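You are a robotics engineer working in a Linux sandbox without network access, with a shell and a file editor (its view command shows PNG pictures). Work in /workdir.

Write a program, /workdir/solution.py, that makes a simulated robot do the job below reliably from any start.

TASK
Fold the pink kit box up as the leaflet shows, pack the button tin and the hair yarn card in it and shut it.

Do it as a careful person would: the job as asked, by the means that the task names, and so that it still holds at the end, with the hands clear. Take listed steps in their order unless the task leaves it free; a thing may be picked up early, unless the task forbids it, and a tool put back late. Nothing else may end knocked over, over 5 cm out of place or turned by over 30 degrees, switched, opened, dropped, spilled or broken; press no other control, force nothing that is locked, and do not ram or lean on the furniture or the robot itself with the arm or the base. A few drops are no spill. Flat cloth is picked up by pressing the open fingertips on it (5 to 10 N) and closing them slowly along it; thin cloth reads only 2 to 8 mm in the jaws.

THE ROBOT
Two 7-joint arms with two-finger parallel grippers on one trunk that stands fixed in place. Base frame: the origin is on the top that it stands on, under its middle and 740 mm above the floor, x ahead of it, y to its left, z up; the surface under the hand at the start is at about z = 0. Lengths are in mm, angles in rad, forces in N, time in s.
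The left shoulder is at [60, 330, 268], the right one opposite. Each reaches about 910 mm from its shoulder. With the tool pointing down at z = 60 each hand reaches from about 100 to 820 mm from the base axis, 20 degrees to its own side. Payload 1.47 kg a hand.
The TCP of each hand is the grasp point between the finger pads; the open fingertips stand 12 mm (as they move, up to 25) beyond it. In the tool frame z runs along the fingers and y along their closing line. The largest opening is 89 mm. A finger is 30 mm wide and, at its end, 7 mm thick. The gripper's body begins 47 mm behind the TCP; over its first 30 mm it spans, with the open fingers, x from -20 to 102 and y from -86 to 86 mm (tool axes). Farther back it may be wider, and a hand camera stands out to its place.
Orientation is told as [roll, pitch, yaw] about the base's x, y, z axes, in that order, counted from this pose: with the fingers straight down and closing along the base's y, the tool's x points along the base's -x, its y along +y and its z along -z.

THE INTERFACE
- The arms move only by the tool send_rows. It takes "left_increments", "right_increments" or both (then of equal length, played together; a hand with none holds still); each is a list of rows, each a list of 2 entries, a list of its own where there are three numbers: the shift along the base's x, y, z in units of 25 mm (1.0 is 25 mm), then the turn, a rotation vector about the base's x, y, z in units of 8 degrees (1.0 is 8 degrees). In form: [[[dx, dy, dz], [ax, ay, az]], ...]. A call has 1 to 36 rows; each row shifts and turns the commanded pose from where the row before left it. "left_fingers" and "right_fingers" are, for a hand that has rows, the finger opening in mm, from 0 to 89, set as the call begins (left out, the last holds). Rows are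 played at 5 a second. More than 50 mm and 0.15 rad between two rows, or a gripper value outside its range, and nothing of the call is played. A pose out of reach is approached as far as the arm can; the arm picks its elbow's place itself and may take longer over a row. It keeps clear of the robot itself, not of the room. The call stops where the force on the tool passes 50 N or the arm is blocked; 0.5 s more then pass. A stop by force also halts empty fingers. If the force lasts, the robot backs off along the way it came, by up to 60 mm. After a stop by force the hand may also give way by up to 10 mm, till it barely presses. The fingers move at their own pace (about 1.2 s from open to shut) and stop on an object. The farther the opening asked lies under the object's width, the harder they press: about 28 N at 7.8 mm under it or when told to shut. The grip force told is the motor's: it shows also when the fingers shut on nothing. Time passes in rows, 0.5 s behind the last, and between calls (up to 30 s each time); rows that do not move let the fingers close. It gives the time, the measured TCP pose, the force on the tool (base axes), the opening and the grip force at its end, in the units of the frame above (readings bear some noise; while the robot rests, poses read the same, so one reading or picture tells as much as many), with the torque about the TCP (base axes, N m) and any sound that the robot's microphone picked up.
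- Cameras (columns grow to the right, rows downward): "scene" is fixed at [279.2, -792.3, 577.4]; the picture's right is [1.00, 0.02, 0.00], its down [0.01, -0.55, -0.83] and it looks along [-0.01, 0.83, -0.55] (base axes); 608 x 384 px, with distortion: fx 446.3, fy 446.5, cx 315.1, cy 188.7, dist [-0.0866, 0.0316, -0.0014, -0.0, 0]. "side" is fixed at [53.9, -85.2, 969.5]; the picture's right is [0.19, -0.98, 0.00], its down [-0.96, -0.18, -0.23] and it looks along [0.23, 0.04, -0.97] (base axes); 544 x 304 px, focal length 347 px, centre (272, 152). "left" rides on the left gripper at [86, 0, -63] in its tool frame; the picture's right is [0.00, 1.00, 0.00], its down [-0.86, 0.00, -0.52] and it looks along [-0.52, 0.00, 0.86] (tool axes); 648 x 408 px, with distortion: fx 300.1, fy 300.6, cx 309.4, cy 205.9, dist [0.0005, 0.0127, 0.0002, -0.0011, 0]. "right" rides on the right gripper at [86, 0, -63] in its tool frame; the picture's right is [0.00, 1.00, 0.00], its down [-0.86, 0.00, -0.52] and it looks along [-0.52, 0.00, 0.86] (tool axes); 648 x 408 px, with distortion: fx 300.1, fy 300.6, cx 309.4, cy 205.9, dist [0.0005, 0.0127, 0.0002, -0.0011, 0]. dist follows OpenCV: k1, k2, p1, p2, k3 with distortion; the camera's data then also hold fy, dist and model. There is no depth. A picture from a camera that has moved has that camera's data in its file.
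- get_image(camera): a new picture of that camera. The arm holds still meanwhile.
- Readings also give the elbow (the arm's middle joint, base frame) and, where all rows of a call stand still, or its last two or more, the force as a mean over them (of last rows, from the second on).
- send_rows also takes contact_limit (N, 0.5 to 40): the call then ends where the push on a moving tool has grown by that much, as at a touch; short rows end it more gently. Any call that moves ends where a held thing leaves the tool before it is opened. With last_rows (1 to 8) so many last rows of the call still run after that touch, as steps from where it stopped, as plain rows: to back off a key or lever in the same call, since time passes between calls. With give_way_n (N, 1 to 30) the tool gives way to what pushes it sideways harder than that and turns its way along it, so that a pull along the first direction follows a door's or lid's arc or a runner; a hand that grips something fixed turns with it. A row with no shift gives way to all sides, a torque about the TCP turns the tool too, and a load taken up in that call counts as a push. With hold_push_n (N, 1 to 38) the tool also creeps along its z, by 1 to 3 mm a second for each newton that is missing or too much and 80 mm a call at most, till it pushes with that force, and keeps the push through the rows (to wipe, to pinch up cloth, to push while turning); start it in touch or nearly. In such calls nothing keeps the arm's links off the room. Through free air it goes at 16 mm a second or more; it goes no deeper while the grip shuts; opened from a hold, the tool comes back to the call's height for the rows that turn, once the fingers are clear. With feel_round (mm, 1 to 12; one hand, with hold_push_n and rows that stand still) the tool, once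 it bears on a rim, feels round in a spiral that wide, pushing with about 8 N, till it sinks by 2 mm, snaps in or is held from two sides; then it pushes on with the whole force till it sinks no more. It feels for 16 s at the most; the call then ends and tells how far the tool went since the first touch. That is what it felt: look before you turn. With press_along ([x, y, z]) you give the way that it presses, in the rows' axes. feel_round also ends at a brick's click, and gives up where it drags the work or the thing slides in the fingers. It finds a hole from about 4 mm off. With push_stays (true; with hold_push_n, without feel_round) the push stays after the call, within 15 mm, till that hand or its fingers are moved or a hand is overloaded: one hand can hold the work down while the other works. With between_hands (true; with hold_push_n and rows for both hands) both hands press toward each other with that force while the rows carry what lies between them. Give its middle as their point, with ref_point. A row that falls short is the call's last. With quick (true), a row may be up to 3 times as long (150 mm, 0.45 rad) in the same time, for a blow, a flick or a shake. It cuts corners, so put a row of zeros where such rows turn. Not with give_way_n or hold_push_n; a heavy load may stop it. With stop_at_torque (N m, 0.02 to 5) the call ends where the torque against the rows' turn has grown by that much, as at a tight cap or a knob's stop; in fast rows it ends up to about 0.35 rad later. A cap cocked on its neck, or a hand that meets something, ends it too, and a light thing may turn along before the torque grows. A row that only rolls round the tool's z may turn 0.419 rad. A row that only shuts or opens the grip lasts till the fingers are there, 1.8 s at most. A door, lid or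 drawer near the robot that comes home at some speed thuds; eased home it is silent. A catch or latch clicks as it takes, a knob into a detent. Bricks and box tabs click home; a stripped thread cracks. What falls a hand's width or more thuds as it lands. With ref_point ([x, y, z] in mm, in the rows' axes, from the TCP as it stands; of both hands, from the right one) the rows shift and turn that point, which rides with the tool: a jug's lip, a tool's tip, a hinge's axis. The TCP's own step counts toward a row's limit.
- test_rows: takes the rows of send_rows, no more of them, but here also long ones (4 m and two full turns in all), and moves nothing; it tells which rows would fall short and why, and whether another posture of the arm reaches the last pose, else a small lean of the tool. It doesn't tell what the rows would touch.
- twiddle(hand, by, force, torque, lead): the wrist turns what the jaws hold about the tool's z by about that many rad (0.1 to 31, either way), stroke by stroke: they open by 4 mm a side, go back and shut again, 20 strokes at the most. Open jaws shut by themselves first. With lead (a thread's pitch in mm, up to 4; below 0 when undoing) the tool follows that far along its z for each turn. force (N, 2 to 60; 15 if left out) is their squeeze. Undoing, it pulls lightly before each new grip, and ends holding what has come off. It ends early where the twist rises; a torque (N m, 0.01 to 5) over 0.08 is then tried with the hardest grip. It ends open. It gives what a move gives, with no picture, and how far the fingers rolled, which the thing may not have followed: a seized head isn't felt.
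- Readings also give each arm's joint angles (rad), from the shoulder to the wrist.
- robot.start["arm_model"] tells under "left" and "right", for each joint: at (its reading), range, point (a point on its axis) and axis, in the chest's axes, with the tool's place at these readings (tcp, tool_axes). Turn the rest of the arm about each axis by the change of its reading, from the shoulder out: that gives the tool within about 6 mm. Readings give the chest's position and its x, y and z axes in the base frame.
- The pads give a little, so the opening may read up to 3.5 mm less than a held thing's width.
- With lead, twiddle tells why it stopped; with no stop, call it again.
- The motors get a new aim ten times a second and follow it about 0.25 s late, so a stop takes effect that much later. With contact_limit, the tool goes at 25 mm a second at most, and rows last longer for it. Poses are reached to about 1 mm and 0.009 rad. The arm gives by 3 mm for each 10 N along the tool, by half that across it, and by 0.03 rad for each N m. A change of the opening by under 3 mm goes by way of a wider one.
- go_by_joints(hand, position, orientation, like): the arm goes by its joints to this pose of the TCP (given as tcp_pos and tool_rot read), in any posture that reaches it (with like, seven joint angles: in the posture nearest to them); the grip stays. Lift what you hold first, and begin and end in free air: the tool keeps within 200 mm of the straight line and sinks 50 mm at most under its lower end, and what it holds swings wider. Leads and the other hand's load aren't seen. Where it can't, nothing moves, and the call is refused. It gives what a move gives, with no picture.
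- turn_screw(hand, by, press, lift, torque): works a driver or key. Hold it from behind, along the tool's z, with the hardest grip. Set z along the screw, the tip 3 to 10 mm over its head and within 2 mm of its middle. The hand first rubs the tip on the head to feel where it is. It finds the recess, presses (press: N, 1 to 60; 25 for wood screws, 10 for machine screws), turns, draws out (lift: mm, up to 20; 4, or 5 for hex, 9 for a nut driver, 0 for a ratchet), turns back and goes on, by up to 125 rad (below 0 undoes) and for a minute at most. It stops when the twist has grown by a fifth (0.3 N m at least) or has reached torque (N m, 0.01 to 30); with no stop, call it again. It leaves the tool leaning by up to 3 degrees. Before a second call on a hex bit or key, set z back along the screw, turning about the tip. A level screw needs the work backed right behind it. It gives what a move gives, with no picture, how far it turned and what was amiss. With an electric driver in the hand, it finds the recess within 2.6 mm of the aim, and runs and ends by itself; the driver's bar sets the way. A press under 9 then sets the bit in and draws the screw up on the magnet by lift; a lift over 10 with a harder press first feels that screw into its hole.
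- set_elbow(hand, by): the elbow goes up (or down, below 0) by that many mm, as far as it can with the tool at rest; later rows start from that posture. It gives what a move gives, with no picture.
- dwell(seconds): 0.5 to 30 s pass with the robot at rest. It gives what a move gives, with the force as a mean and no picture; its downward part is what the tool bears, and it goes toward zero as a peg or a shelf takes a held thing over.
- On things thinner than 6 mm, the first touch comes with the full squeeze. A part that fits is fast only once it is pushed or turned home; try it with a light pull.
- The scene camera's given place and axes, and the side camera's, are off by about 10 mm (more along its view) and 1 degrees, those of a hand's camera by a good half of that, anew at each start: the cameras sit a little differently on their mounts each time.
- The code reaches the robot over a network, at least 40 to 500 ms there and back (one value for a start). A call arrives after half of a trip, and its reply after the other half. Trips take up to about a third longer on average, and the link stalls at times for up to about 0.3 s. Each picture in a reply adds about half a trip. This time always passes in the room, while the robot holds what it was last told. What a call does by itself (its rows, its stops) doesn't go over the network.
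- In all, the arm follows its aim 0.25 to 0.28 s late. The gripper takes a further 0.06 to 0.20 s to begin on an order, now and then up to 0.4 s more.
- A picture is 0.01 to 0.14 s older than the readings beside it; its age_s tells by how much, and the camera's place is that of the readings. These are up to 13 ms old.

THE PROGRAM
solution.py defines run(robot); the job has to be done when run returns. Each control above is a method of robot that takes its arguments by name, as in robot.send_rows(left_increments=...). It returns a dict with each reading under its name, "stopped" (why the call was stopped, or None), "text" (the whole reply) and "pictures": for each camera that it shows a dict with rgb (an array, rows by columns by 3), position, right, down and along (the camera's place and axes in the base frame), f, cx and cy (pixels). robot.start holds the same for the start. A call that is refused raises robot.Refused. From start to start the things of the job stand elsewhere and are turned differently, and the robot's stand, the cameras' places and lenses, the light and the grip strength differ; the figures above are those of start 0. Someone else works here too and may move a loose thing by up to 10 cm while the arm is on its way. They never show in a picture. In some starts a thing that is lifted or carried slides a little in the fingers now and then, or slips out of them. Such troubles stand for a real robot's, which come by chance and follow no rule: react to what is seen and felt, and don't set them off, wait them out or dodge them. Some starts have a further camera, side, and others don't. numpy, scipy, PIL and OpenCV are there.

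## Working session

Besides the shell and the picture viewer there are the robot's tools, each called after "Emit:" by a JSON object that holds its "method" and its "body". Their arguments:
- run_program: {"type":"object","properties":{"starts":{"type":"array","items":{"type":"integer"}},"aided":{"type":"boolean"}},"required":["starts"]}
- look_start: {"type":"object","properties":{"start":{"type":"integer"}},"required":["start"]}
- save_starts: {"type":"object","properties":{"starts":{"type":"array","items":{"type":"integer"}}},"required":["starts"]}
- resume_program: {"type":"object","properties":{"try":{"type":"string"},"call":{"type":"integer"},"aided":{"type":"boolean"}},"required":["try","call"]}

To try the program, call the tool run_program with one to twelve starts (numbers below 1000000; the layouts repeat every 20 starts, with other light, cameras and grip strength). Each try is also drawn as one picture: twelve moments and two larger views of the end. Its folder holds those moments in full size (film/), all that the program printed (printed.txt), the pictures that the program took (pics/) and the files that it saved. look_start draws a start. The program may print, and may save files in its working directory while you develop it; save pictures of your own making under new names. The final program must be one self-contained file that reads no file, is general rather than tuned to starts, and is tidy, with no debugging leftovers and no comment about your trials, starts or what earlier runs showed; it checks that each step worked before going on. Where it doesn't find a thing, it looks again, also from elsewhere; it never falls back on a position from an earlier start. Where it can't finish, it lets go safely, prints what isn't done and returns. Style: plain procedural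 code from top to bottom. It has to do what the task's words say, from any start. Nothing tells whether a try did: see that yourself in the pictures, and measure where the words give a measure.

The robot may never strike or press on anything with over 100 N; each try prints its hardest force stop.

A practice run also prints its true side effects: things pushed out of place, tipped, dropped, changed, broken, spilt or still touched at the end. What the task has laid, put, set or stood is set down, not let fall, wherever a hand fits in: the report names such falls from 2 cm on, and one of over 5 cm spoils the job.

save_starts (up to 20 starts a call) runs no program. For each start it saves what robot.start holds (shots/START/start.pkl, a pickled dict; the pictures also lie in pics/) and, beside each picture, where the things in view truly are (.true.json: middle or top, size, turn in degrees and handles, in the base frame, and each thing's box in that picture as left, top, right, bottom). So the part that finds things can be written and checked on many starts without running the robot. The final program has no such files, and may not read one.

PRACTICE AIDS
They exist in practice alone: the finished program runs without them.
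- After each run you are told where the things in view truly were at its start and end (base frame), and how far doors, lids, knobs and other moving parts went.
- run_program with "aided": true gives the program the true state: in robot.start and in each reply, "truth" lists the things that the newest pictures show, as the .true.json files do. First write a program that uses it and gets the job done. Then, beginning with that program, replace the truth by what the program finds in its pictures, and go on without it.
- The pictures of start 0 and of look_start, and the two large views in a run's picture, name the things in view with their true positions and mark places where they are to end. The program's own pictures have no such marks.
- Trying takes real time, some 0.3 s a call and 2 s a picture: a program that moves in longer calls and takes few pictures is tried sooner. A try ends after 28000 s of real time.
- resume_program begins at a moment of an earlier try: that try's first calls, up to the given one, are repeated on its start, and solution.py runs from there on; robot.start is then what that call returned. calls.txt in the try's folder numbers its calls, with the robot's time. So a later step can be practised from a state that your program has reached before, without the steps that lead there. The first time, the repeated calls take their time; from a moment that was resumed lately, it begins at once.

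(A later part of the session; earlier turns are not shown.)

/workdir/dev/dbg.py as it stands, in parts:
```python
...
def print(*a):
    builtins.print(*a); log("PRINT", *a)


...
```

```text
truly, at the start (base frame, mm): pink kit box middle [173.0, -74.0, 2.0], turned 148.0 degrees; button tin middle [429.0, 6.0, 10.0], turned -98.0 degrees; pink kit box inside top [172.0, -76.0, 3.0], turned 148.0 degrees; hair yarn card middle [323.0, -167.0, 10.0], turned -125.0 degrees; kit box leaflet middle [572.0, -188.0, 133.0], turned -99.0 degrees; pink kit box left front ear middle [313.0, -41.0, 2.0], turned to -0.0 degrees (shut 90.0, open 0.0); thumb nut middle [334.0, 220.0, 8.0], turned -99.0 degrees; pink kit box inner wall middle [255.0, 56.0, 2.0], turned to 0.0 degrees (shut 90.0, open 0.0); white mast rod middle [393.0, 301.0, 53.0], turned -99.0 degrees; pink kit box wall top middle [241.0, 33.0, 2.0], turned to -0.0 degrees (shut 90.0, open 0.0); pink kit box front wall middle [227.0, 11.0, 2.0], turned to -0.0 degrees (shut 90.0, open 0.0); thick mast rod middle [339.0, 310.0, 54.0], turned -99.0 degrees; pink kit box left back ear middle [205.0, -212.0, 2.0], turned to 0.0 degrees (shut 90.0, open 0.0); pink kit box left side middle [258.0, -128.0, 2.0], turned to -0.0 degrees (shut 90.0, open 0.0); spool pin middle [284.0, 319.0, 40.0], turned -99.0 degrees; pink kit box left lid wing middle [143.0, -290.0, 2.0], turned to 0.0 degrees (shut 90.0, open 0.0)
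truly, at the end (base frame, mm): pink kit box middle [339.0, -35.0, 2.0], turned -171.0 degrees; button tin middle [307.0, -43.0, 13.0], turned -89.0 degrees; pink kit box inside top [339.0, -37.0, 3.0], turned -171.0 degrees; hair yarn card middle [362.0, -37.0, 13.0], turned -80.0 degrees; white mast rod middle [393.0, 301.0, 53.0], turned -99.0 degrees; thick mast rod middle [339.0, 310.0, 54.0], turned -99.0 degrees; thumb nut middle [334.0, 220.0, 8.0], turned -99.0 degrees; thread stand leaflet middle [648.0, 418.0, 133.0], turned -99.0 degrees; spool pin middle [284.0, 319.0, 40.0], turned -99.0 degrees; pin block middle [294.0, 317.0, 10.0], turned -99.0 degrees; pink kit box left front ear middle [374.0, 45.0, 25.0], turned to 89.6 degrees (shut 90.0, open 0.0); kit box leaflet middle [572.0, -188.0, 133.0], turned -99.0 degrees; pink kit box wall top middle [327.0, 38.0, 49.0], turned to 88.2 degrees (shut 90.0, open 0.0); spool pin middle [240.0, 326.0, 40.0], turned -99.0 degrees; pink kit box front wall middle [327.0, 41.0, 25.0], turned to 89.4 degrees (shut 90.0, open 0.0); pink kit box inner wall middle [328.0, 34.0, 26.0], turned to 90.9 degrees (shut 90.0, open 0.0)
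truly, parts that move: pink kit box left front ear turns from 90 (shut) to 0 (open) degrees: -0 at the start, -71.7 to 160.1 on the way, 89.6 at the end; pink kit box inner wall turns from 90 (shut) to 0 (open) degrees: 0 at the start, 0 to 124.2 on the way, 90.9 at the end; pink kit box wall top turns from 90 (shut) to 0 (open) degrees: -0 at the start, -0.9 to 89.6 on the way, 88.2 at the end; pink kit box front wall turns from 90 (shut) to 0 (open) degrees: -0 at the start, -0.1 to 90.7 on the way, 89.4 at the end; pink kit box left back ear turns from 90 (shut) to 0 (open) degrees: 0 at the start, -71.7 to 161.1 on the way, 89.4 at the end; pink kit box left side turns from 90 (shut) to 0 (open) degrees: -0 at the start, -0 to 158.9 on the way, 89.6 at the end; pink kit box left lid wing turns from 90 (shut) to 0 (open) degrees: 0 at the start, 0 to 157.2 on the way, 90.3 at the end; pink kit box right front ear turns from 90 (shut) to 0 (open) degrees: -0 at the start, -72.6 to 159.9 on the way, 89.6 at the end
The box is folded, packed and shut.

start 104: the program ran to its end; ended at 1263 s after 655 calls; force stops 0; side effects: none; picture: runs/058_start104/film.png
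truly, at the start (base frame, mm): pink kit box middle [281.0, -170.0, 2.0], turned 146.0 degrees; button tin middle [481.0, -16.0, 10.0], turned -95.0 degrees; pink kit box inside top [280.0, -171.0, 3.0], turned 146.0 degrees; hair yarn card middle [463.0, -220.0, 10.0], turned -112.0 degrees; pink kit box left back ear middle [308.0, -308.0, 2.0], turned to 0.0 degrees (shut 90.0, open 0.0); pink kit box inner wall middle [366.0, -42.0, 2.0], turned to 0.0 degrees (shut 90.0, open 0.0); pink kit box wall top middle [351.0, -64.0, 2.0], turned to -0.0 degrees (shut 90.0, open 0.0); pink kit box front wall middle [336.0, -86.0, 2.0], turned to -0.0 degrees (shut 90.0, open 0.0); pink kit box left side middle [364.0, -225.0, 2.0], turned to -0.0 degrees (shut 90.0, open 0.0); pink kit box left lid wing middle [245.0, -384.0, 2.0], turned to 0.0 degrees (shut 90.0, open 0.0); pink kit box left front ear middle [421.0, -140.0, 2.0], turned to -0.0 degrees (shut 90.0, open 0.0); kit box leaflet middle [678.0, -223.0, 133.0], turned -99.0 degrees; pink kit box right front ear middle [254.0, -29.0, 2.0], turned to -0.0 degrees (shut 90.0, open 0.0); doll wig middle [185.0, -505.0, 17.0], turned -124.0 degrees; pink kit box right side middle [197.0, -114.0, 2.0], turned to -0.0 degrees (shut 90.0, open 0.0); pink kit box back wall middle [225.0, -253.0, 2.0], turned to -0.0 degrees (shut 90.0, open 0.0)
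truly, at the end (base frame, mm): pink kit box middle [334.0, -37.0, 2.0], turned -171.0 degrees; button tin middle [301.0, -43.0, 13.0], turned -86.0 degrees; pink kit box inside top [335.0, -39.0, 3.0], turned -171.0 degrees; hair yarn card middle [357.0, -38.0, 13.0], turned 100.0 degrees; thick mast rod middle [445.0, 275.0, 54.0], turned -99.0 degrees; white mast rod middle [499.0, 266.0, 53.0], turned -99.0 degrees; spool pin middle [390.0, 283.0, 40.0], turned -99.0 degrees; thumb nut middle [440.0, 184.0, 8.0], turned -99.0 degrees; spool pin middle [346.0, 290.0, 40.0], turned -99.0 degrees; pin block middle [400.0, 282.0, 10.0], turned -99.0 degrees; thread guide ring middle [315.0, 189.0, 6.0], turned -99.0 degrees; pink kit box left front ear middle [369.0, 43.0, 25.0], turned to 89.6 degrees (shut 90.0, open 0.0); thread stand base middle [395.0, 439.0, 14.0], turned -99.0 degrees; pink kit box wall top middle [322.0, 36.0, 49.0], turned to 88.0 degrees (shut 90.0, open 0.0); kit box leaflet middle [678.0, -223.0, 133.0], turned -99.0 degrees; pink kit box front wall middle [322.0, 39.0, 25.0], turned to 89.4 degrees (shut 90.0, open 0.0)
truly, parts that move: pink kit box left back ear turns from 90 (shut) to 0 (open) degrees: 0 at the start, -72.7 to 161.1 on the way, 89.4 at the end; pink kit box inner wall turns from 90 (shut) to 0 (open) degrees: 0 at the start, 0 to 126.7 on the way, 91.1 at the end; pink kit box wall top turns from 90 (shut) to 0 (open) degrees: -0 at the start, -1 to 89.6 on the way, 88 at the end; pink kit box front wall turns from 90 (shut) to 0 (open) degrees: -0 at the start, -0.1 to 90.7 on the way, 89.4 at the end; pink kit box left side turns from 90 (shut) to 0 (open) degrees: -0 at the start, -0 to 159.1 on the way, 89.5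 at the end; pink kit box left lid wing turns from 90 (shut) to 0 (open) degrees: 0 at the start, 0 to 153.6 on the way, 87.7 at the end; pink kit box left front ear turns from 90 (shut) to 0 (open) degrees: -0 at the start, -72.8 to 160.8 on the way, 89.6 at the end; pink kit box right front ear turns from 90 (shut) to 0 (open) degrees: -0 at the start, -73.3 to 159.5 on the way, 89.6 at the end
The box is folded, packed and shut.

start 105: the program ran to its end; ended at 1350 s after 694 calls; force stops 0; side effects: none; picture: runs/058_start105/film.png
truly, at the start (base frame, mm): pink kit box middle [208.0, -78.0, 2.0], turned -166.0 degrees; button tin middle [364.0, 157.0, 10.0], turned 30.0 degrees; pink kit box inside top [209.0, -80.0, 3.0], turned -166.0 degrees; hair yarn card middle [446.0, -17.0, 10.0], turned -112.0 degrees; kit box leaflet middle [607.0, -152.0, 133.0], turned -99.0 degrees; pink kit box left back ear middle [330.0, -150.0, 2.0], turned to 0.0 degrees (shut 90.0, open 0.0); pink kit box left lid wing middle [344.0, -248.0, 2.0], turned to 0.0 degrees (shut 90.0, open 0.0); white mast rod middle [428.0, 337.0, 53.0], turned -99.0 degrees; thick mast rod middle [374.0, 345.0, 54.0], turned -99.0 degrees; pink kit box left side middle [305.0, -54.0, 2.0], turned to -0.0 degrees (shut 90.0, open 0.0); thumb nut middle [370.0, 255.0, 8.0], turned -99.0 degrees; pink kit box lid middle [256.0, -267.0, 2.0], turned to 0.0 degrees (shut 90.0, open 0.0); pink kit box back wall middle [233.0, -175.0, 2.0], turned to -0.0 degrees (shut 90.0, open 0.0); spool pin middle [320.0, 354.0, 40.0], turned -99.0 degrees; pink kit box lid flap middle [278.0, -355.0, 2.0], turned to 0.0 degrees (shut 90.0, open 0.0); spool pin middle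 [275.0, 361.0, 40.0], turned -99.0 degrees
truly, at the end (base frame, mm): pink kit box middle [339.0, -35.0, 2.0], turned -171.0 degrees; button tin middle [308.0, -40.0, 13.0], turned 38.0 degrees; pink kit box inside top [339.0, -37.0, 3.0], turned -171.0 degrees; hair yarn card middle [363.0, -38.0, 13.0], turned -81.0 degrees; white mast rod middle [428.0, 337.0, 53.0], turned -99.0 degrees; thick mast rod middle [374.0, 345.0, 54.0], turned -99.0 degrees; thumb nut middle [370.0, 255.0, 8.0], turned -99.0 degrees; spool pin middle [320.0, 354.0, 40.0], turned -99.0 degrees; pin block middle [329.0, 352.0, 10.0], turned -99.0 degrees; pink kit box left front ear middle [374.0, 45.0, 25.0], turned to 89.6 degrees (shut 90.0, open 0.0); spool pin middle [275.0, 361.0, 40.0], turned -99.0 degrees; pink kit box wall top middle [327.0, 38.0, 49.0], turned to 88.0 degrees (shut 90.0, open 0.0); thread stand leaflet middle [683.0, 453.0, 133.0], turned -99.0 degrees; pink kit box front wall middle [327.0, 41.0, 25.0], turned to 89.4 degrees (shut 90.0, open 0.0); pink kit box inner wall middle [328.0, 34.0, 26.0], turned to 91.1 degrees (shut 90.0, open 0.0); thread guide ring middle [244.0, 260.0, 6.0], turned -99.0 degrees
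truly, parts that move: pink kit box left back ear turns from 90 (shut) to 0 (open) degrees: 0 at the start, -73.9 to 160.7 on the way, 89.4 at the end; pink kit box left lid wing turns from 90 (shut) to 0 (open) degrees: 0 at the start, 0 to 157.1 on the way, 90.4 at the end; pink kit box left side turns from 90 (shut) to 0 (open) degrees: -0 at the start, -0 to 159.3 on the way, 89.5 at the end; pink kit box lid turns from 90 (shut) to 0 (open) degrees: 0 at the start, -0.8 to 94.2 on the way, 93.9 at the end; pink kit box back wall turns from 90 (shut) to 0 (open) degrees: -0 at the start, -1.8 to 90.5 on the way, 87.4 at the end; pink kit box lid flap turns from 90 (shut) to 0 (open) degrees: 0 at the start, 0 to 134.1 on the way, 85.7 at the end; pink kit box left front ear turns from 90 (shut) to 0 (open) degrees: -0 at the start, -73.9 to 158.9 on the way, 89.6 at the end; pink kit box front wall turns from 90 (shut) to 0 (open) degrees: -0 at the start, -0.1 to 90.7 on the way, 89.4 at the end
The box is folded, packed and shut.

start 106: the program ran to its end; ended at 1488 s after 702 calls; force stops 0; side effects: none; picture: runs/058_start106/film.png
truly, at the start (base frame, mm): pink kit box middle [256.0, 39.0, 2.0], turned 137.0 degrees; button tin middle [434.0, 7.0, 10.0], turned -99.0 degrees; pink kit box inside top [255.0, 38.0, 3.0], turned 137.0 degrees; hair yarn card middle [344.0, -187.0, 10.0], turned -75.0 degrees; kit box leaflet middle [607.0, -152.0, 133.0], turned -99.0 degrees; pink kit box wall top middle [343.0, 132.0, 2.0], turned to -0.0 degrees (shut 90.0, open 0.0); pink kit box inner wall middle [361.0, 152.0, 2.0], turned to 0.0 degrees (shut 90.0, open 0.0); pink kit box front wall middle [324.0, 113.0, 2.0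], turned to -0.0 degrees (shut 90.0, open 0.0); pink kit box left front ear middle [399.0, 46.0, 2.0], turned to -0.0 degrees (shut 90.0, open 0.0); pink kit box left side middle [330.0, -29.0, 2.0], turned to -0.0 degrees (shut 90.0, open 0.0); thumb nut middle [370.0, 255.0, 8.0], turned -99.0 degrees; pink kit box left back ear middle [262.0, -102.0, 2.0], turned to 0.0 degrees (shut 90.0, open 0.0); pink kit box right front ear middle [252.0, 182.0, 2.0], turned to -0.0 degrees (shut 90.0, open 0.0); thick mast rod middle [374.0, 345.0, 54.0], turned -99.0 degrees; white mast rod middle [428.0, 337.0, 53.0], turned -99.0 degrees; thread guide ring middle [244.0, 260.0, 6.0], turned -99.0 degrees
truly, at the end (base frame, mm): pink kit box middle [341.0, -38.0, 2.0], turned -171.0 degrees; button tin middle [309.0, -47.0, 13.0], turned -90.0 degrees; pink kit box inside top [342.0, -39.0, 3.0], turned -171.0 degrees; hair yarn card middle [363.0, -38.0, 13.0], turned -81.0 degrees; white mast rod middle [428.0, 337.0, 53.0], turned -99.0 degrees; thick mast rod middle [374.0, 345.0, 54.0], turned -99.0 degrees; thumb nut middle [370.0, 255.0, 8.0], turned -99.0 degrees; spool pin middle [320.0, 354.0, 40.0], turned -99.0 degrees; pin block middle [329.0, 352.0, 10.0], turned -99.0 degrees; spool pin middle [275.0, 361.0, 40.0], turned -99.0 degrees; pink kit box left front ear middle [377.0, 42.0, 25.0], turned to 89.6 degrees (shut 90.0, open 0.0); pink kit box wall top middle [330.0, 35.0, 49.0], turned to 88.2 degrees (shut 90.0, open 0.0); thread stand leaflet middle [683.0, 453.0, 133.0], turned -99.0 degrees; pink kit box front wall middle [329.0, 38.0, 25.0], turned to 89.4 degrees (shut 90.0, open 0.0); thread guide ring middle [244.0, 260.0, 6.0], turned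 -99.0 degrees; pink kit box inner wall middle [331.0, 31.0, 26.0], turned to 91.0 degrees (shut 90.0, open 0.0)
truly, parts that move: pink kit box wall top turns from 90 (shut) to 0 (open) degrees: -0 at the start, -1.1 to 89.6 on the way, 88.2 at the end; pink kit box inner wall turns from 90 (shut) to 0 (open) degrees: 0 at the start, 0 to 121.7 on the way, 91 at the end; pink kit box front wall turns from 90 (shut) to 0 (open) degrees: -0 at the start, -0.1 to 90.7 on the way, 89.4 at the end; pink kit box left front ear turns from 90 (shut) to 0 (open) degrees: -0 at the start, -71.5 to 158.3 on the way, 89.6 at the end; pink kit box left side turns from 90 (shut) to 0 (open) degrees: -0 at the start, -0 to 158.7 on the way, 89.6 at the end; pink kit box left back ear turns from 90 (shut) to 0 (open) degrees: 0 at the start, -71.5 to 158.9 on the way, 89.4 at the end; pink kit box right front ear turns from 90 (shut) to 0 (open) degrees: -0 at the start, -73.1 to 161.9 on the way, 89.6 at the end; pink kit box back wall turns from 90 (shut) to 0 (open) degrees: -0 at the start, -1.8 to 90.5 on the way, 87.4 at the end
The box is folded, packed and shut.

start 107: the program ran to its end; ended at 1306 s after 694 calls; force stops 0; side effects: none; picture: runs/058_start107/film.png
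truly, at the start (base frame, mm): pink kit box middle [283.0, -113.0, 2.0], turned 166.0 degrees; button tin middle [521.0, 6.0, 10.0], turned 100.0 degrees; pink kit box inside top [283.0, -114.0, 3.0], turned 166.0 degrees; hair yarn card middle [473.0, -210.0, 10.0], turned -64.0 degrees; pink kit box left front ear middle [406.0, -38.0, 2.0], turned to -0.0 degrees (shut 90.0, open 0.0); pink kit box inner wall middle [322.0, 36.0, 2.0], turned to 0.0 degrees (shut 90.0, open 0.0); pink kit box wall top middle [315.0, 11.0, 2.0], turned to -0.0 degrees (shut 90.0, open 0.0); thumb nut middle [440.0, 184.0, 8.0], turned -99.0 degrees; pink kit box front wall middle [308.0, -15.0, 2.0], turned to -0.0 degrees (shut 90.0, open 0.0); pink kit box left side middle [380.0, -137.0, 2.0], turned to -0.0 degrees (shut 90.0, open 0.0); white mast rod middle [499.0, 266.0, 53.0], turned -99.0 degrees; thick mast rod middle [445.0, 275.0, 54.0], turned -99.0 degrees; thread guide ring middle [315.0, 189.0, 6.0], turned -99.0 degrees; spool pin middle [390.0, 283.0, 40.0], turned -99.0 degrees; pink kit box left back ear middle [355.0, -234.0, 2.0], turned to 0.0 degrees (shut 90.0, open 0.0); pink kit box right front ear middle [212.0, 12.0, 2.0], turned to -0.0 degrees (shut 90.0, open 0.0)
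truly, at the end (base frame, mm): pink kit box middle [338.0, -37.0, 2.0], turned -171.0 degrees; button tin middle [307.0, -43.0, 13.0], turned 109.0 degrees; pink kit box inside top [338.0, -39.0, 3.0], turned -171.0 degrees; hair yarn card middle [360.0, -38.0, 13.0], turned 99.0 degrees; thick mast rod middle [445.0, 275.0, 54.0], turned -99.0 degrees; white mast rod middle [499.0, 266.0, 53.0], turned -99.0 degrees; spool pin middle [390.0, 283.0, 40.0], turned -99.0 degrees; thumb nut middle [440.0, 184.0, 8.0], turned -99.0 degrees; spool pin middle [346.0, 290.0, 40.0], turned -99.0 degrees; pin block middle [400.0, 282.0, 10.0], turned -99.0 degrees; spool pin middle [301.0, 297.0, 40.0], turned -99.0 degrees; thread guide ring middle [315.0, 189.0, 6.0], turned -99.0 degrees; pink kit box left front ear middle [373.0, 43.0, 25.0], turned to 89.6 degrees (shut 90.0, open 0.0); thread stand base middle [395.0, 439.0, 14.0], turned -99.0 degrees; pink kit box wall top middle [326.0, 36.0, 49.0], turned to 87.9 degrees (shut 90.0, open 0.0); kit box leaflet middle [678.0, -223.0, 133.0], turned -99.0 degrees
truly, parts that move: pink kit box left front ear turns from 90 (shut) to 0 (open) degrees: -0 at the start, -73.4 to 159 on the way, 89.6 at the end; pink kit box inner wall turns from 90 (shut) to 0 (open) degrees: 0 at the start, 0 to 132.3 on the way, 91.2 at the end; pink kit box wall top turns from 90 (shut) to 0 (open) degrees: -0 at the start, -1 to 89.4 on the way, 87.9 at the end; pink kit box front wall turns from 90 (shut) to 0 (open) degrees: -0 at the start, -0.1 to 90.7 on the way, 89.4 at the end; pink kit box left side turns from 90 (shut) to 0 (open) degrees: -0 at the start, -0 to 159.3 on the way, 89.5 at the end; pink kit box left back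 ear turns from 90 (shut) to 0 (open) degrees: 0 at the start, -73.4 to 159.8 on the way, 89.4 at the end; pink kit box right front ear turns from 90 (shut) to 0 (open) degrees: -0 at the start, -72.2 to 159.4 on the way, 89.6 at the end; pink kit box left lid wing turns from 90 (shut) to 0 (open) degrees: 0 at the start, 0 to 158.3 on the way, 90.5 at the end
The box is folded, packed and shut.

start 108: the program ran to its end; ended at 1301 s after 700 calls; force stops 0; side effects: none; picture: runs/058_start108/film.png
truly, at the start (base frame, mm): pink kit box middle [289.0, 3.0, 2.0], turned -177.0 degrees; button tin middle [488.0, 99.0, 10.0], turned 29.0 degrees; pink kit box inside top [289.0, 1.0, 3.0], turned -177.0 degrees; hair yarn card middle [484.0, -70.0, 10.0], turned -103.0 degrees; pink kit box left lid wing middle [390.0, -189.0, 2.0], turned to 0.0 degrees (shut 90.0, open 0.0); thick mast rod middle [445.0, 345.0, 54.0], turned -99.0 degrees; thumb nut middle [440.0, 255.0, 8.0], turned -99.0 degrees; pink kit box left back ear middle [394.0, -90.0, 2.0], turned to 0.0 degrees (shut 90.0, open 0.0); spool pin middle [390.0, 354.0, 40.0], turned -99.0 degrees; white mast rod middle [499.0, 337.0, 53.0], turned -99.0 degrees; pink kit box lid middle [300.0, -192.0, 2.0], turned to 0.0 degrees (shut 90.0, open 0.0); spool pin middle [346.0, 361.0, 40.0], turned -99.0 degrees; thread guide ring middle [315.0, 260.0, 6.0], turned -99.0 degrees; pink kit box left front ear middle [382.0, 111.0, 2.0], turned to -0.0 degrees (shut 90.0, open 0.0); pink kit box lid flap middle [306.0, -282.0, 2.0], turned to 0.0 degrees (shut 90.0, open 0.0); pink kit box back wall middle [295.0, -97.0, 2.0], turned to -0.0 degrees (shut 90.0, open 0.0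)
truly, at the end (base frame, mm): pink kit box middle [341.0, -36.0, 2.0], turned -171.0 degrees; button tin middle [308.0, -42.0, 13.0], turned 37.0 degrees; pink kit box inside top [341.0, -38.0, 3.0], turned -171.0 degrees; hair yarn card middle [362.0, -36.0, 13.0], turned -81.0 degrees; white mast rod middle [499.0, 337.0, 53.0], turned -99.0 degrees; thick mast rod middle [445.0, 345.0, 54.0], turned -99.0 degrees; thumb nut middle [440.0, 255.0, 8.0], turned -99.0 degrees; spool pin middle [390.0, 354.0, 40.0], turned -99.0 degrees; spool pin middle [346.0, 361.0, 40.0], turned -99.0 degrees; pin block middle [400.0, 352.0, 10.0], turned -99.0 degrees; thread guide ring middle [315.0, 260.0, 6.0], turned -99.0 degrees; spool pin middle [301.0, 368.0, 40.0], turned -99.0 degrees; pink kit box left front ear middle [376.0, 44.0, 25.0], turned to 89.6 degrees (shut 90.0, open 0.0); pink kit box wall top middle [329.0, 37.0, 49.0], turned to 88.1 degrees (shut 90.0, open 0.0); pink kit box front wall middle [329.0, 40.0, 25.0], turned to 89.4 degrees (shut 90.0, open 0.0); pink kit box inner wall middle [330.0, 33.0, 26.0], turned to 91.0 degrees (shut 90.0, open 0.0)
truly, parts that move: pink kit box left lid wing turns from 90 (shut) to 0 (open) degrees: 0 at the start, 0 to 157.4 on the way, 90 at the end; pink kit box left back ear turns from 90 (shut) to 0 (open) degrees: 0 at the start, -73 to 160.3 on the way, 89.4 at the end; pink kit box lid turns from 90 (shut) to 0 (open) degrees: 0 at the start, -0.9 to 94 on the way, 93.8 at the end; pink kit box left front ear turns from 90 (shut) to 0 (open) degrees: -0 at the start, -73 to 158.1 on the way, 89.6 at the end; pink kit box lid flap turns from 90 (shut) to 0 (open) degrees: 0 at the start, 0 to 134.4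 on the way, 85.9 at the end; pink kit box back wall turns from 90 (shut) to 0 (open) degrees: -0 at the start, -1.9 to 90.5 on the way, 87.4 at the end; pink kit box inner wall turns from 90 (shut) to 0 (open) degrees: 0 at the start, 0 to 123.8 on the way, 91 at the end; pink kit box wall top turns from 90 (shut) to 0 (open) degrees: -0 at the start, -1 to 89.6 on the way, 88.1 at the end
The box is folded, packed and shut.

start 109: the program ran to its end; ended at 1319 s after 704 calls; force stops 0; side effects: none; picture: runs/058_start109/film.png
truly, at the start (base frame, mm): pink kit box middle [330.0, 5.0, 2.0], turned 153.0 degrees; button tin middle [525.0, 47.0, 10.0], turned 41.0 degrees; pink kit box inside top [329.0, 4.0, 3.0], turned 153.0 degrees; hair yarn card middle [482.0, -102.0, 10.0], turned -108.0 degrees; thick mast rod middle [445.0, 345.0, 54.0], turned -99.0 degrees; thumb nut middle [440.0, 255.0, 8.0], turned -99.0 degrees; white mast rod middle [499.0, 337.0, 53.0], turned -99.0 degrees; spool pin middle [390.0, 354.0, 40.0], turned -99.0 degrees; pink kit box inner wall middle [400.0, 142.0, 2.0], turned to 0.0 degrees (shut 90.0, open 0.0); pink kit box left back ear middle [374.0, -129.0, 2.0], turned to 0.0 degrees (shut 90.0, open 0.0); pink kit box left lid wing middle [320.0, -212.0, 2.0], turned to 0.0 degrees (shut 90.0, open 0.0); pink kit box wall top middle [388.0, 118.0, 2.0], turned to -0.0 degrees (shut 90.0, open 0.0); spool pin middle [346.0, 361.0, 40.0], turned -99.0 degrees; thread guide ring middle [315.0, 260.0, 6.0], turned -99.0 degrees; pink kit box front wall middle [375.0, 94.0, 2.0], turned to -0.0 degrees (shut 90.0, open 0.0); pin block middle [400.0, 352.0, 10.0], turned -99.0 degrees
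truly, at the end (base frame, mm): pink kit box middle [338.0, -38.0, 2.0], turned -171.0 degrees; button tin middle [305.0, -46.0, 13.0], turned 36.0 degrees; pink kit box inside top [339.0, -40.0, 3.0], turned -171.0 degrees; hair yarn card middle [360.0, -38.0, 13.0], turned -81.0 degrees; white mast rod middle [499.0, 337.0, 53.0], turned -99.0 degrees; thick mast rod middle [445.0, 345.0, 54.0], turned -99.0 degrees; thumb nut middle [440.0, 255.0, 8.0], turned -99.0 degrees; spool pin middle [390.0, 354.0, 40.0], turned -99.0 degrees; spool pin middle [346.0, 361.0, 40.0], turned -99.0 degrees; pin block middle [400.0, 352.0, 10.0], turned -99.0 degrees; thread guide ring middle [315.0, 260.0, 6.0], turned -99.0 degrees; spool pin middle [301.0, 368.0, 40.0], turned -99.0 degrees; pink kit box left front ear middle [374.0, 42.0, 25.0], turned to 89.6 degrees (shut 90.0, open 0.0); pink kit box wall top middle [327.0, 35.0, 49.0], turned to 88.1 degrees (shut 90.0, open 0.0); pink kit box front wall middle [326.0, 38.0, 25.0], turned to 89.4 degrees (shut 90.0, open 0.0); pink kit box inner wall middle [327.0, 31.0, 26.0], turned to 91.1 degrees (shut 90.0, open 0.0)
truly, parts that move: pink kit box inner wall turns from 90 (shut) to 0 (open) degrees: 0 at the start, 0 to 124.4 on the way, 91.1 at the end; pink kit box left back ear turns from 90 (shut) to 0 (open) degrees: 0 at the start, -70.4 to 161.1 on the way, 89.4 at the end; pink kit box left lid wing turns from 90 (shut) to 0 (open) degrees: 0 at the start, 0 to 161.7 on the way, 90.9 at the end; pink kit box wall top turns from 90 (shut) to 0 (open) degrees: -0 at the start, -1 to 89.5 on the way, 88.1 at the end; pink kit box front wall turns from 90 (shut) to 0 (open) degrees: -0 at the start, -0.1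 to 90.7 on the way, 89.4 at the end; pink kit box left front ear turns from 90 (shut) to 0 (open) degrees: -0 at the start, -70.4 to 157.4 on the way, 89.6 at the end; pink kit box right side turns from 90 (shut) to 0 (open) degrees: -0 at the start, -0 to 159.6 on the way, 89.5 at the end; pink kit box left side turns from 90 (shut) to 0 (open) degrees: -0 at the start, -0 to 158.4 on the way, 89.5 at the end
The box is folded, packed and shut.

start 110: the program ran to its end; ended at 1366 s after 710 calls; force stops 0; side effects: none; picture: runs/058_start110/film.png
truly, at the start (base frame, mm): pink kit box middle [185.0, -101.0, 2.0], turned -170.0 degrees; button tin middle [390.0, 6.0, 10.0], turned -73.0 degrees; pink kit box inside top [185.0, -103.0, 3.0], turned -170.0 degrees; hair yarn card middle [396.0, -154.0, 10.0], turned -131.0 degrees; kit box leaflet middle [572.0, -188.0, 133.0], turned -99.0 degrees; pink kit box left lid wing middle [308.0, -281.0, 2.0], turned to 0.0 degrees (shut 90.0, open 0.0); pink kit box lid flap middle [234.0, -382.0, 2.0], turned to 0.0 degrees (shut 90.0, open 0.0); pink kit box lid middle [219.0, -293.0, 2.0], turned to 0.0 degrees (shut 90.0, open 0.0); pink kit box left front ear middle [266.0, 17.0, 2.0], turned to -0.0 degrees (shut 90.0, open 0.0); white mast rod middle [393.0, 301.0, 53.0], turned -99.0 degrees; pink kit box left side middle [284.0, -84.0, 2.0], turned to -0.0 degrees (shut 90.0, open 0.0); pink kit box left back ear middle [301.0, -182.0, 2.0], turned to 0.0 degrees (shut 90.0, open 0.0); bead doll leaflet middle [317.0, -714.0, 133.0], turned -99.0 degrees; pink kit box back wall middle [202.0, -200.0, 2.0], turned to -0.0 degrees (shut 90.0, open 0.0); pink kit box right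 lid wing middle [131.0, -312.0, 2.0], turned to 0.0 degrees (shut 90.0, open 0.0); pink kit box front wall middle [168.0, -2.0, 2.0], turned to -0.0 degrees (shut 90.0, open 0.0)
truly, at the end (base frame, mm): pink kit box middle [339.0, -36.0, 2.0], turned -171.0 degrees; button tin middle [308.0, -47.0, 13.0], turned -64.0 degrees; pink kit box inside top [339.0, -38.0, 3.0], turned -171.0 degrees; hair yarn card middle [364.0, -42.0, 13.0], turned -81.0 degrees; thumb nut middle [334.0, 220.0, 8.0], turned -99.0 degrees; thread stand leaflet middle [648.0, 418.0, 133.0], turned -99.0 degrees; pink kit box left front ear middle [374.0, 44.0, 25.0], turned to 89.6 degrees (shut 90.0, open 0.0); pin block middle [294.0, 317.0, 10.0], turned -99.0 degrees; kit box leaflet middle [572.0, -188.0, 133.0], turned -99.0 degrees; pink kit box wall top middle [327.0, 37.0, 48.0], turned to 91.8 degrees (shut 90.0, open 0.0); pink kit box front wall middle [327.0, 40.0, 25.0], turned to 89.4 degrees (shut 90.0, open 0.0); pink kit box inner wall middle [328.0, 33.0, 25.0], turned to 87.4 degrees (shut 90.0, open 0.0); pink kit box lid flap middle [329.0, 28.0, 25.0], turned to 85.4 degrees (shut 90.0, open 0.0); pink kit box left side middle [415.0, -24.0, 25.0], turned to 89.5 degrees (shut 90.0, open 0.0); pink kit box left lid wing middle [411.0, -29.0, 28.0], turned to 90.8 degrees (shut 90.0, open 0.0); thread guide ring middle [208.0, 224.0, 6.0], turned -99.0 degrees
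truly, parts that move: pink kit box left lid wing turns from 90 (shut) to 0 (open) degrees: 0 at the start, 0 to 159.1 on the way, 90.8 at the end; pink kit box lid flap turns from 90 (shut) to 0 (open) degrees: 0 at the start, 0 to 131.3 on the way, 85.4 at the end; pink kit box lid turns from 90 (shut) to 0 (open) degrees: 0 at the start, -0.2 to 94.3 on the way, 94.2 at the end; pink kit box left front ear turns from 90 (shut) to 0 (open) degrees: -0 at the start, -71.3 to 160.8 on the way, 89.6 at the end; pink kit box left side turns from 90 (shut) to 0 (open) degrees: -0 at the start, -0 to 158.6 on the way, 89.5 at the end; pink kit box left back ear turns from 90 (shut) to 0 (open) degrees: 0 at the start, -71.2 to 158.6 on the way, 89.4 at the end; pink kit box back wall turns from 90 (shut) to 0 (open) degrees: -0 at the start, -1.3 to 90.5 on the way, 87.4 at the end; pink kit box right lid wing turns from 90 (shut) to 0 (open) degrees: 0 at the start, 0 to 157 on the way, 89.8 at the end
The box is folded, packed and shut.

start 111: the program ran to its end; ended at 1271 s after 679 calls; force stops 0; side effects: none; picture: runs/058_start111/film.png
truly, at the start (base frame, mm): pink kit box middle [302.0, -4.0, 2.0], turned 143.0 degrees; button tin middle [469.0, -29.0, 10.0], turned -99.0 degrees; pink kit box inside top [301.0, -6.0, 3.0], turned 143.0 degrees; hair yarn card middle [441.0, -148.0, 10.0], turned -84.0 degrees; pink kit box inner wall middle [395.0, 118.0, 2.0], turned to 0.0 degrees (shut 90.0, open 0.0); pink kit box wall top middle [379.0, 97.0, 2.0], turned to -0.0 degrees (shut 90.0, open 0.0); thumb nut middle [405.0, 219.0, 8.0], turned -99.0 degrees; pink kit box front wall middle [363.0, 76.0, 2.0], turned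 to -0.0 degrees (shut 90.0, open 0.0); pink kit box left front ear middle [444.0, 17.0, 2.0], turned to -0.0 degrees (shut 90.0, open 0.0); white mast rod middle [464.0, 301.0, 53.0], turned -99.0 degrees; thick mast rod middle [409.0, 310.0, 54.0], turned -99.0 degrees; pink kit box left back ear middle [322.0, -144.0, 2.0], turned to 0.0 degrees (shut 90.0, open 0.0); kit box leaflet middle [643.0, -188.0, 133.0], turned -99.0 degrees; pink kit box right front ear middle [284.0, 138.0, 2.0], turned to -0.0 degrees (shut 90.0, open 0.0); spool pin middle [355.0, 319.0, 40.0], turned -99.0 degrees; pink kit box left side middle [382.0, -65.0, 2.0], turned to -0.0 degrees (shut 90.0, open 0.0)
truly, at the end (base frame, mm): pink kit box middle [341.0, -36.0, 2.0], turned -171.0 degrees; button tin middle [311.0, -41.0, 13.0], turned -90.0 degrees; pink kit box inside top [341.0, -37.0, 3.0], turned -171.0 degrees; hair yarn card middle [364.0, -36.0, 13.0], turned -80.0 degrees; white mast rod middle [464.0, 301.0, 53.0], turned -99.0 degrees; thick mast rod middle [409.0, 310.0, 54.0], turned -99.0 degrees; thumb nut middle [405.0, 219.0, 8.0], turned -99.0 degrees; spool pin middle [355.0, 319.0, 40.0], turned -99.0 degrees; pin block middle [365.0, 317.0, 10.0], turned -99.0 degrees; spool pin middle [310.0, 326.0, 40.0], turned -99.0 degrees; spool pin middle [266.0, 333.0, 40.0], turned -99.0 degrees; pink kit box left front ear middle [376.0, 44.0, 25.0], turned to 89.6 degrees (shut 90.0, open 0.0); thread guide ring middle [279.0, 224.0, 6.0], turned -99.0 degrees; pink kit box wall top middle [329.0, 37.0, 49.0], turned to 87.9 degrees (shut 90.0, open 0.0); thread stand leaflet middle [719.0, 418.0, 133.0], turned -99.0 degrees; pink kit box front wall middle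 [329.0, 40.0, 25.0], turned to 89.4 degrees (shut 90.0, open 0.0)
truly, parts that move: pink kit box inner wall turns from 90 (shut) to 0 (open) degrees: 0 at the start, 0 to 125.4 on the way, 91.2 at the end; pink kit box wall top turns from 90 (shut) to 0 (open) degrees: -0 at the start, -1 to 89.4 on the way, 87.9 at the end; pink kit box front wall turns from 90 (shut) to 0 (open) degrees: -0 at the start, -0.2 to 90.7 on the way, 89.4 at the end; pink kit box left front ear turns from 90 (shut) to 0 (open) degrees: -0 at the start, -70.8 to 160 on the way, 89.6 at the end; pink kit box left back ear turns from 90 (shut) to 0 (open) degrees: 0 at the start, -70.8 to 160.4 on the way, 89.4 at the end; pink kit box right front ear turns from 90 (shut) to 0 (open) degrees: -0 at the start, -72.4 to 158.5 on the way, 89.6 at the end; pink kit box left side turns from 90 (shut) to 0 (open) degrees: -0 at the start, -0 to 158.5 on the way, 89.6 at the end; pink kit box left lid wing turns from 90 (shut) to 0 (open) degrees: 0 at the start, 0 to 157.1 on the way, 89.9 at the end
The box is folded, packed and shut.
```

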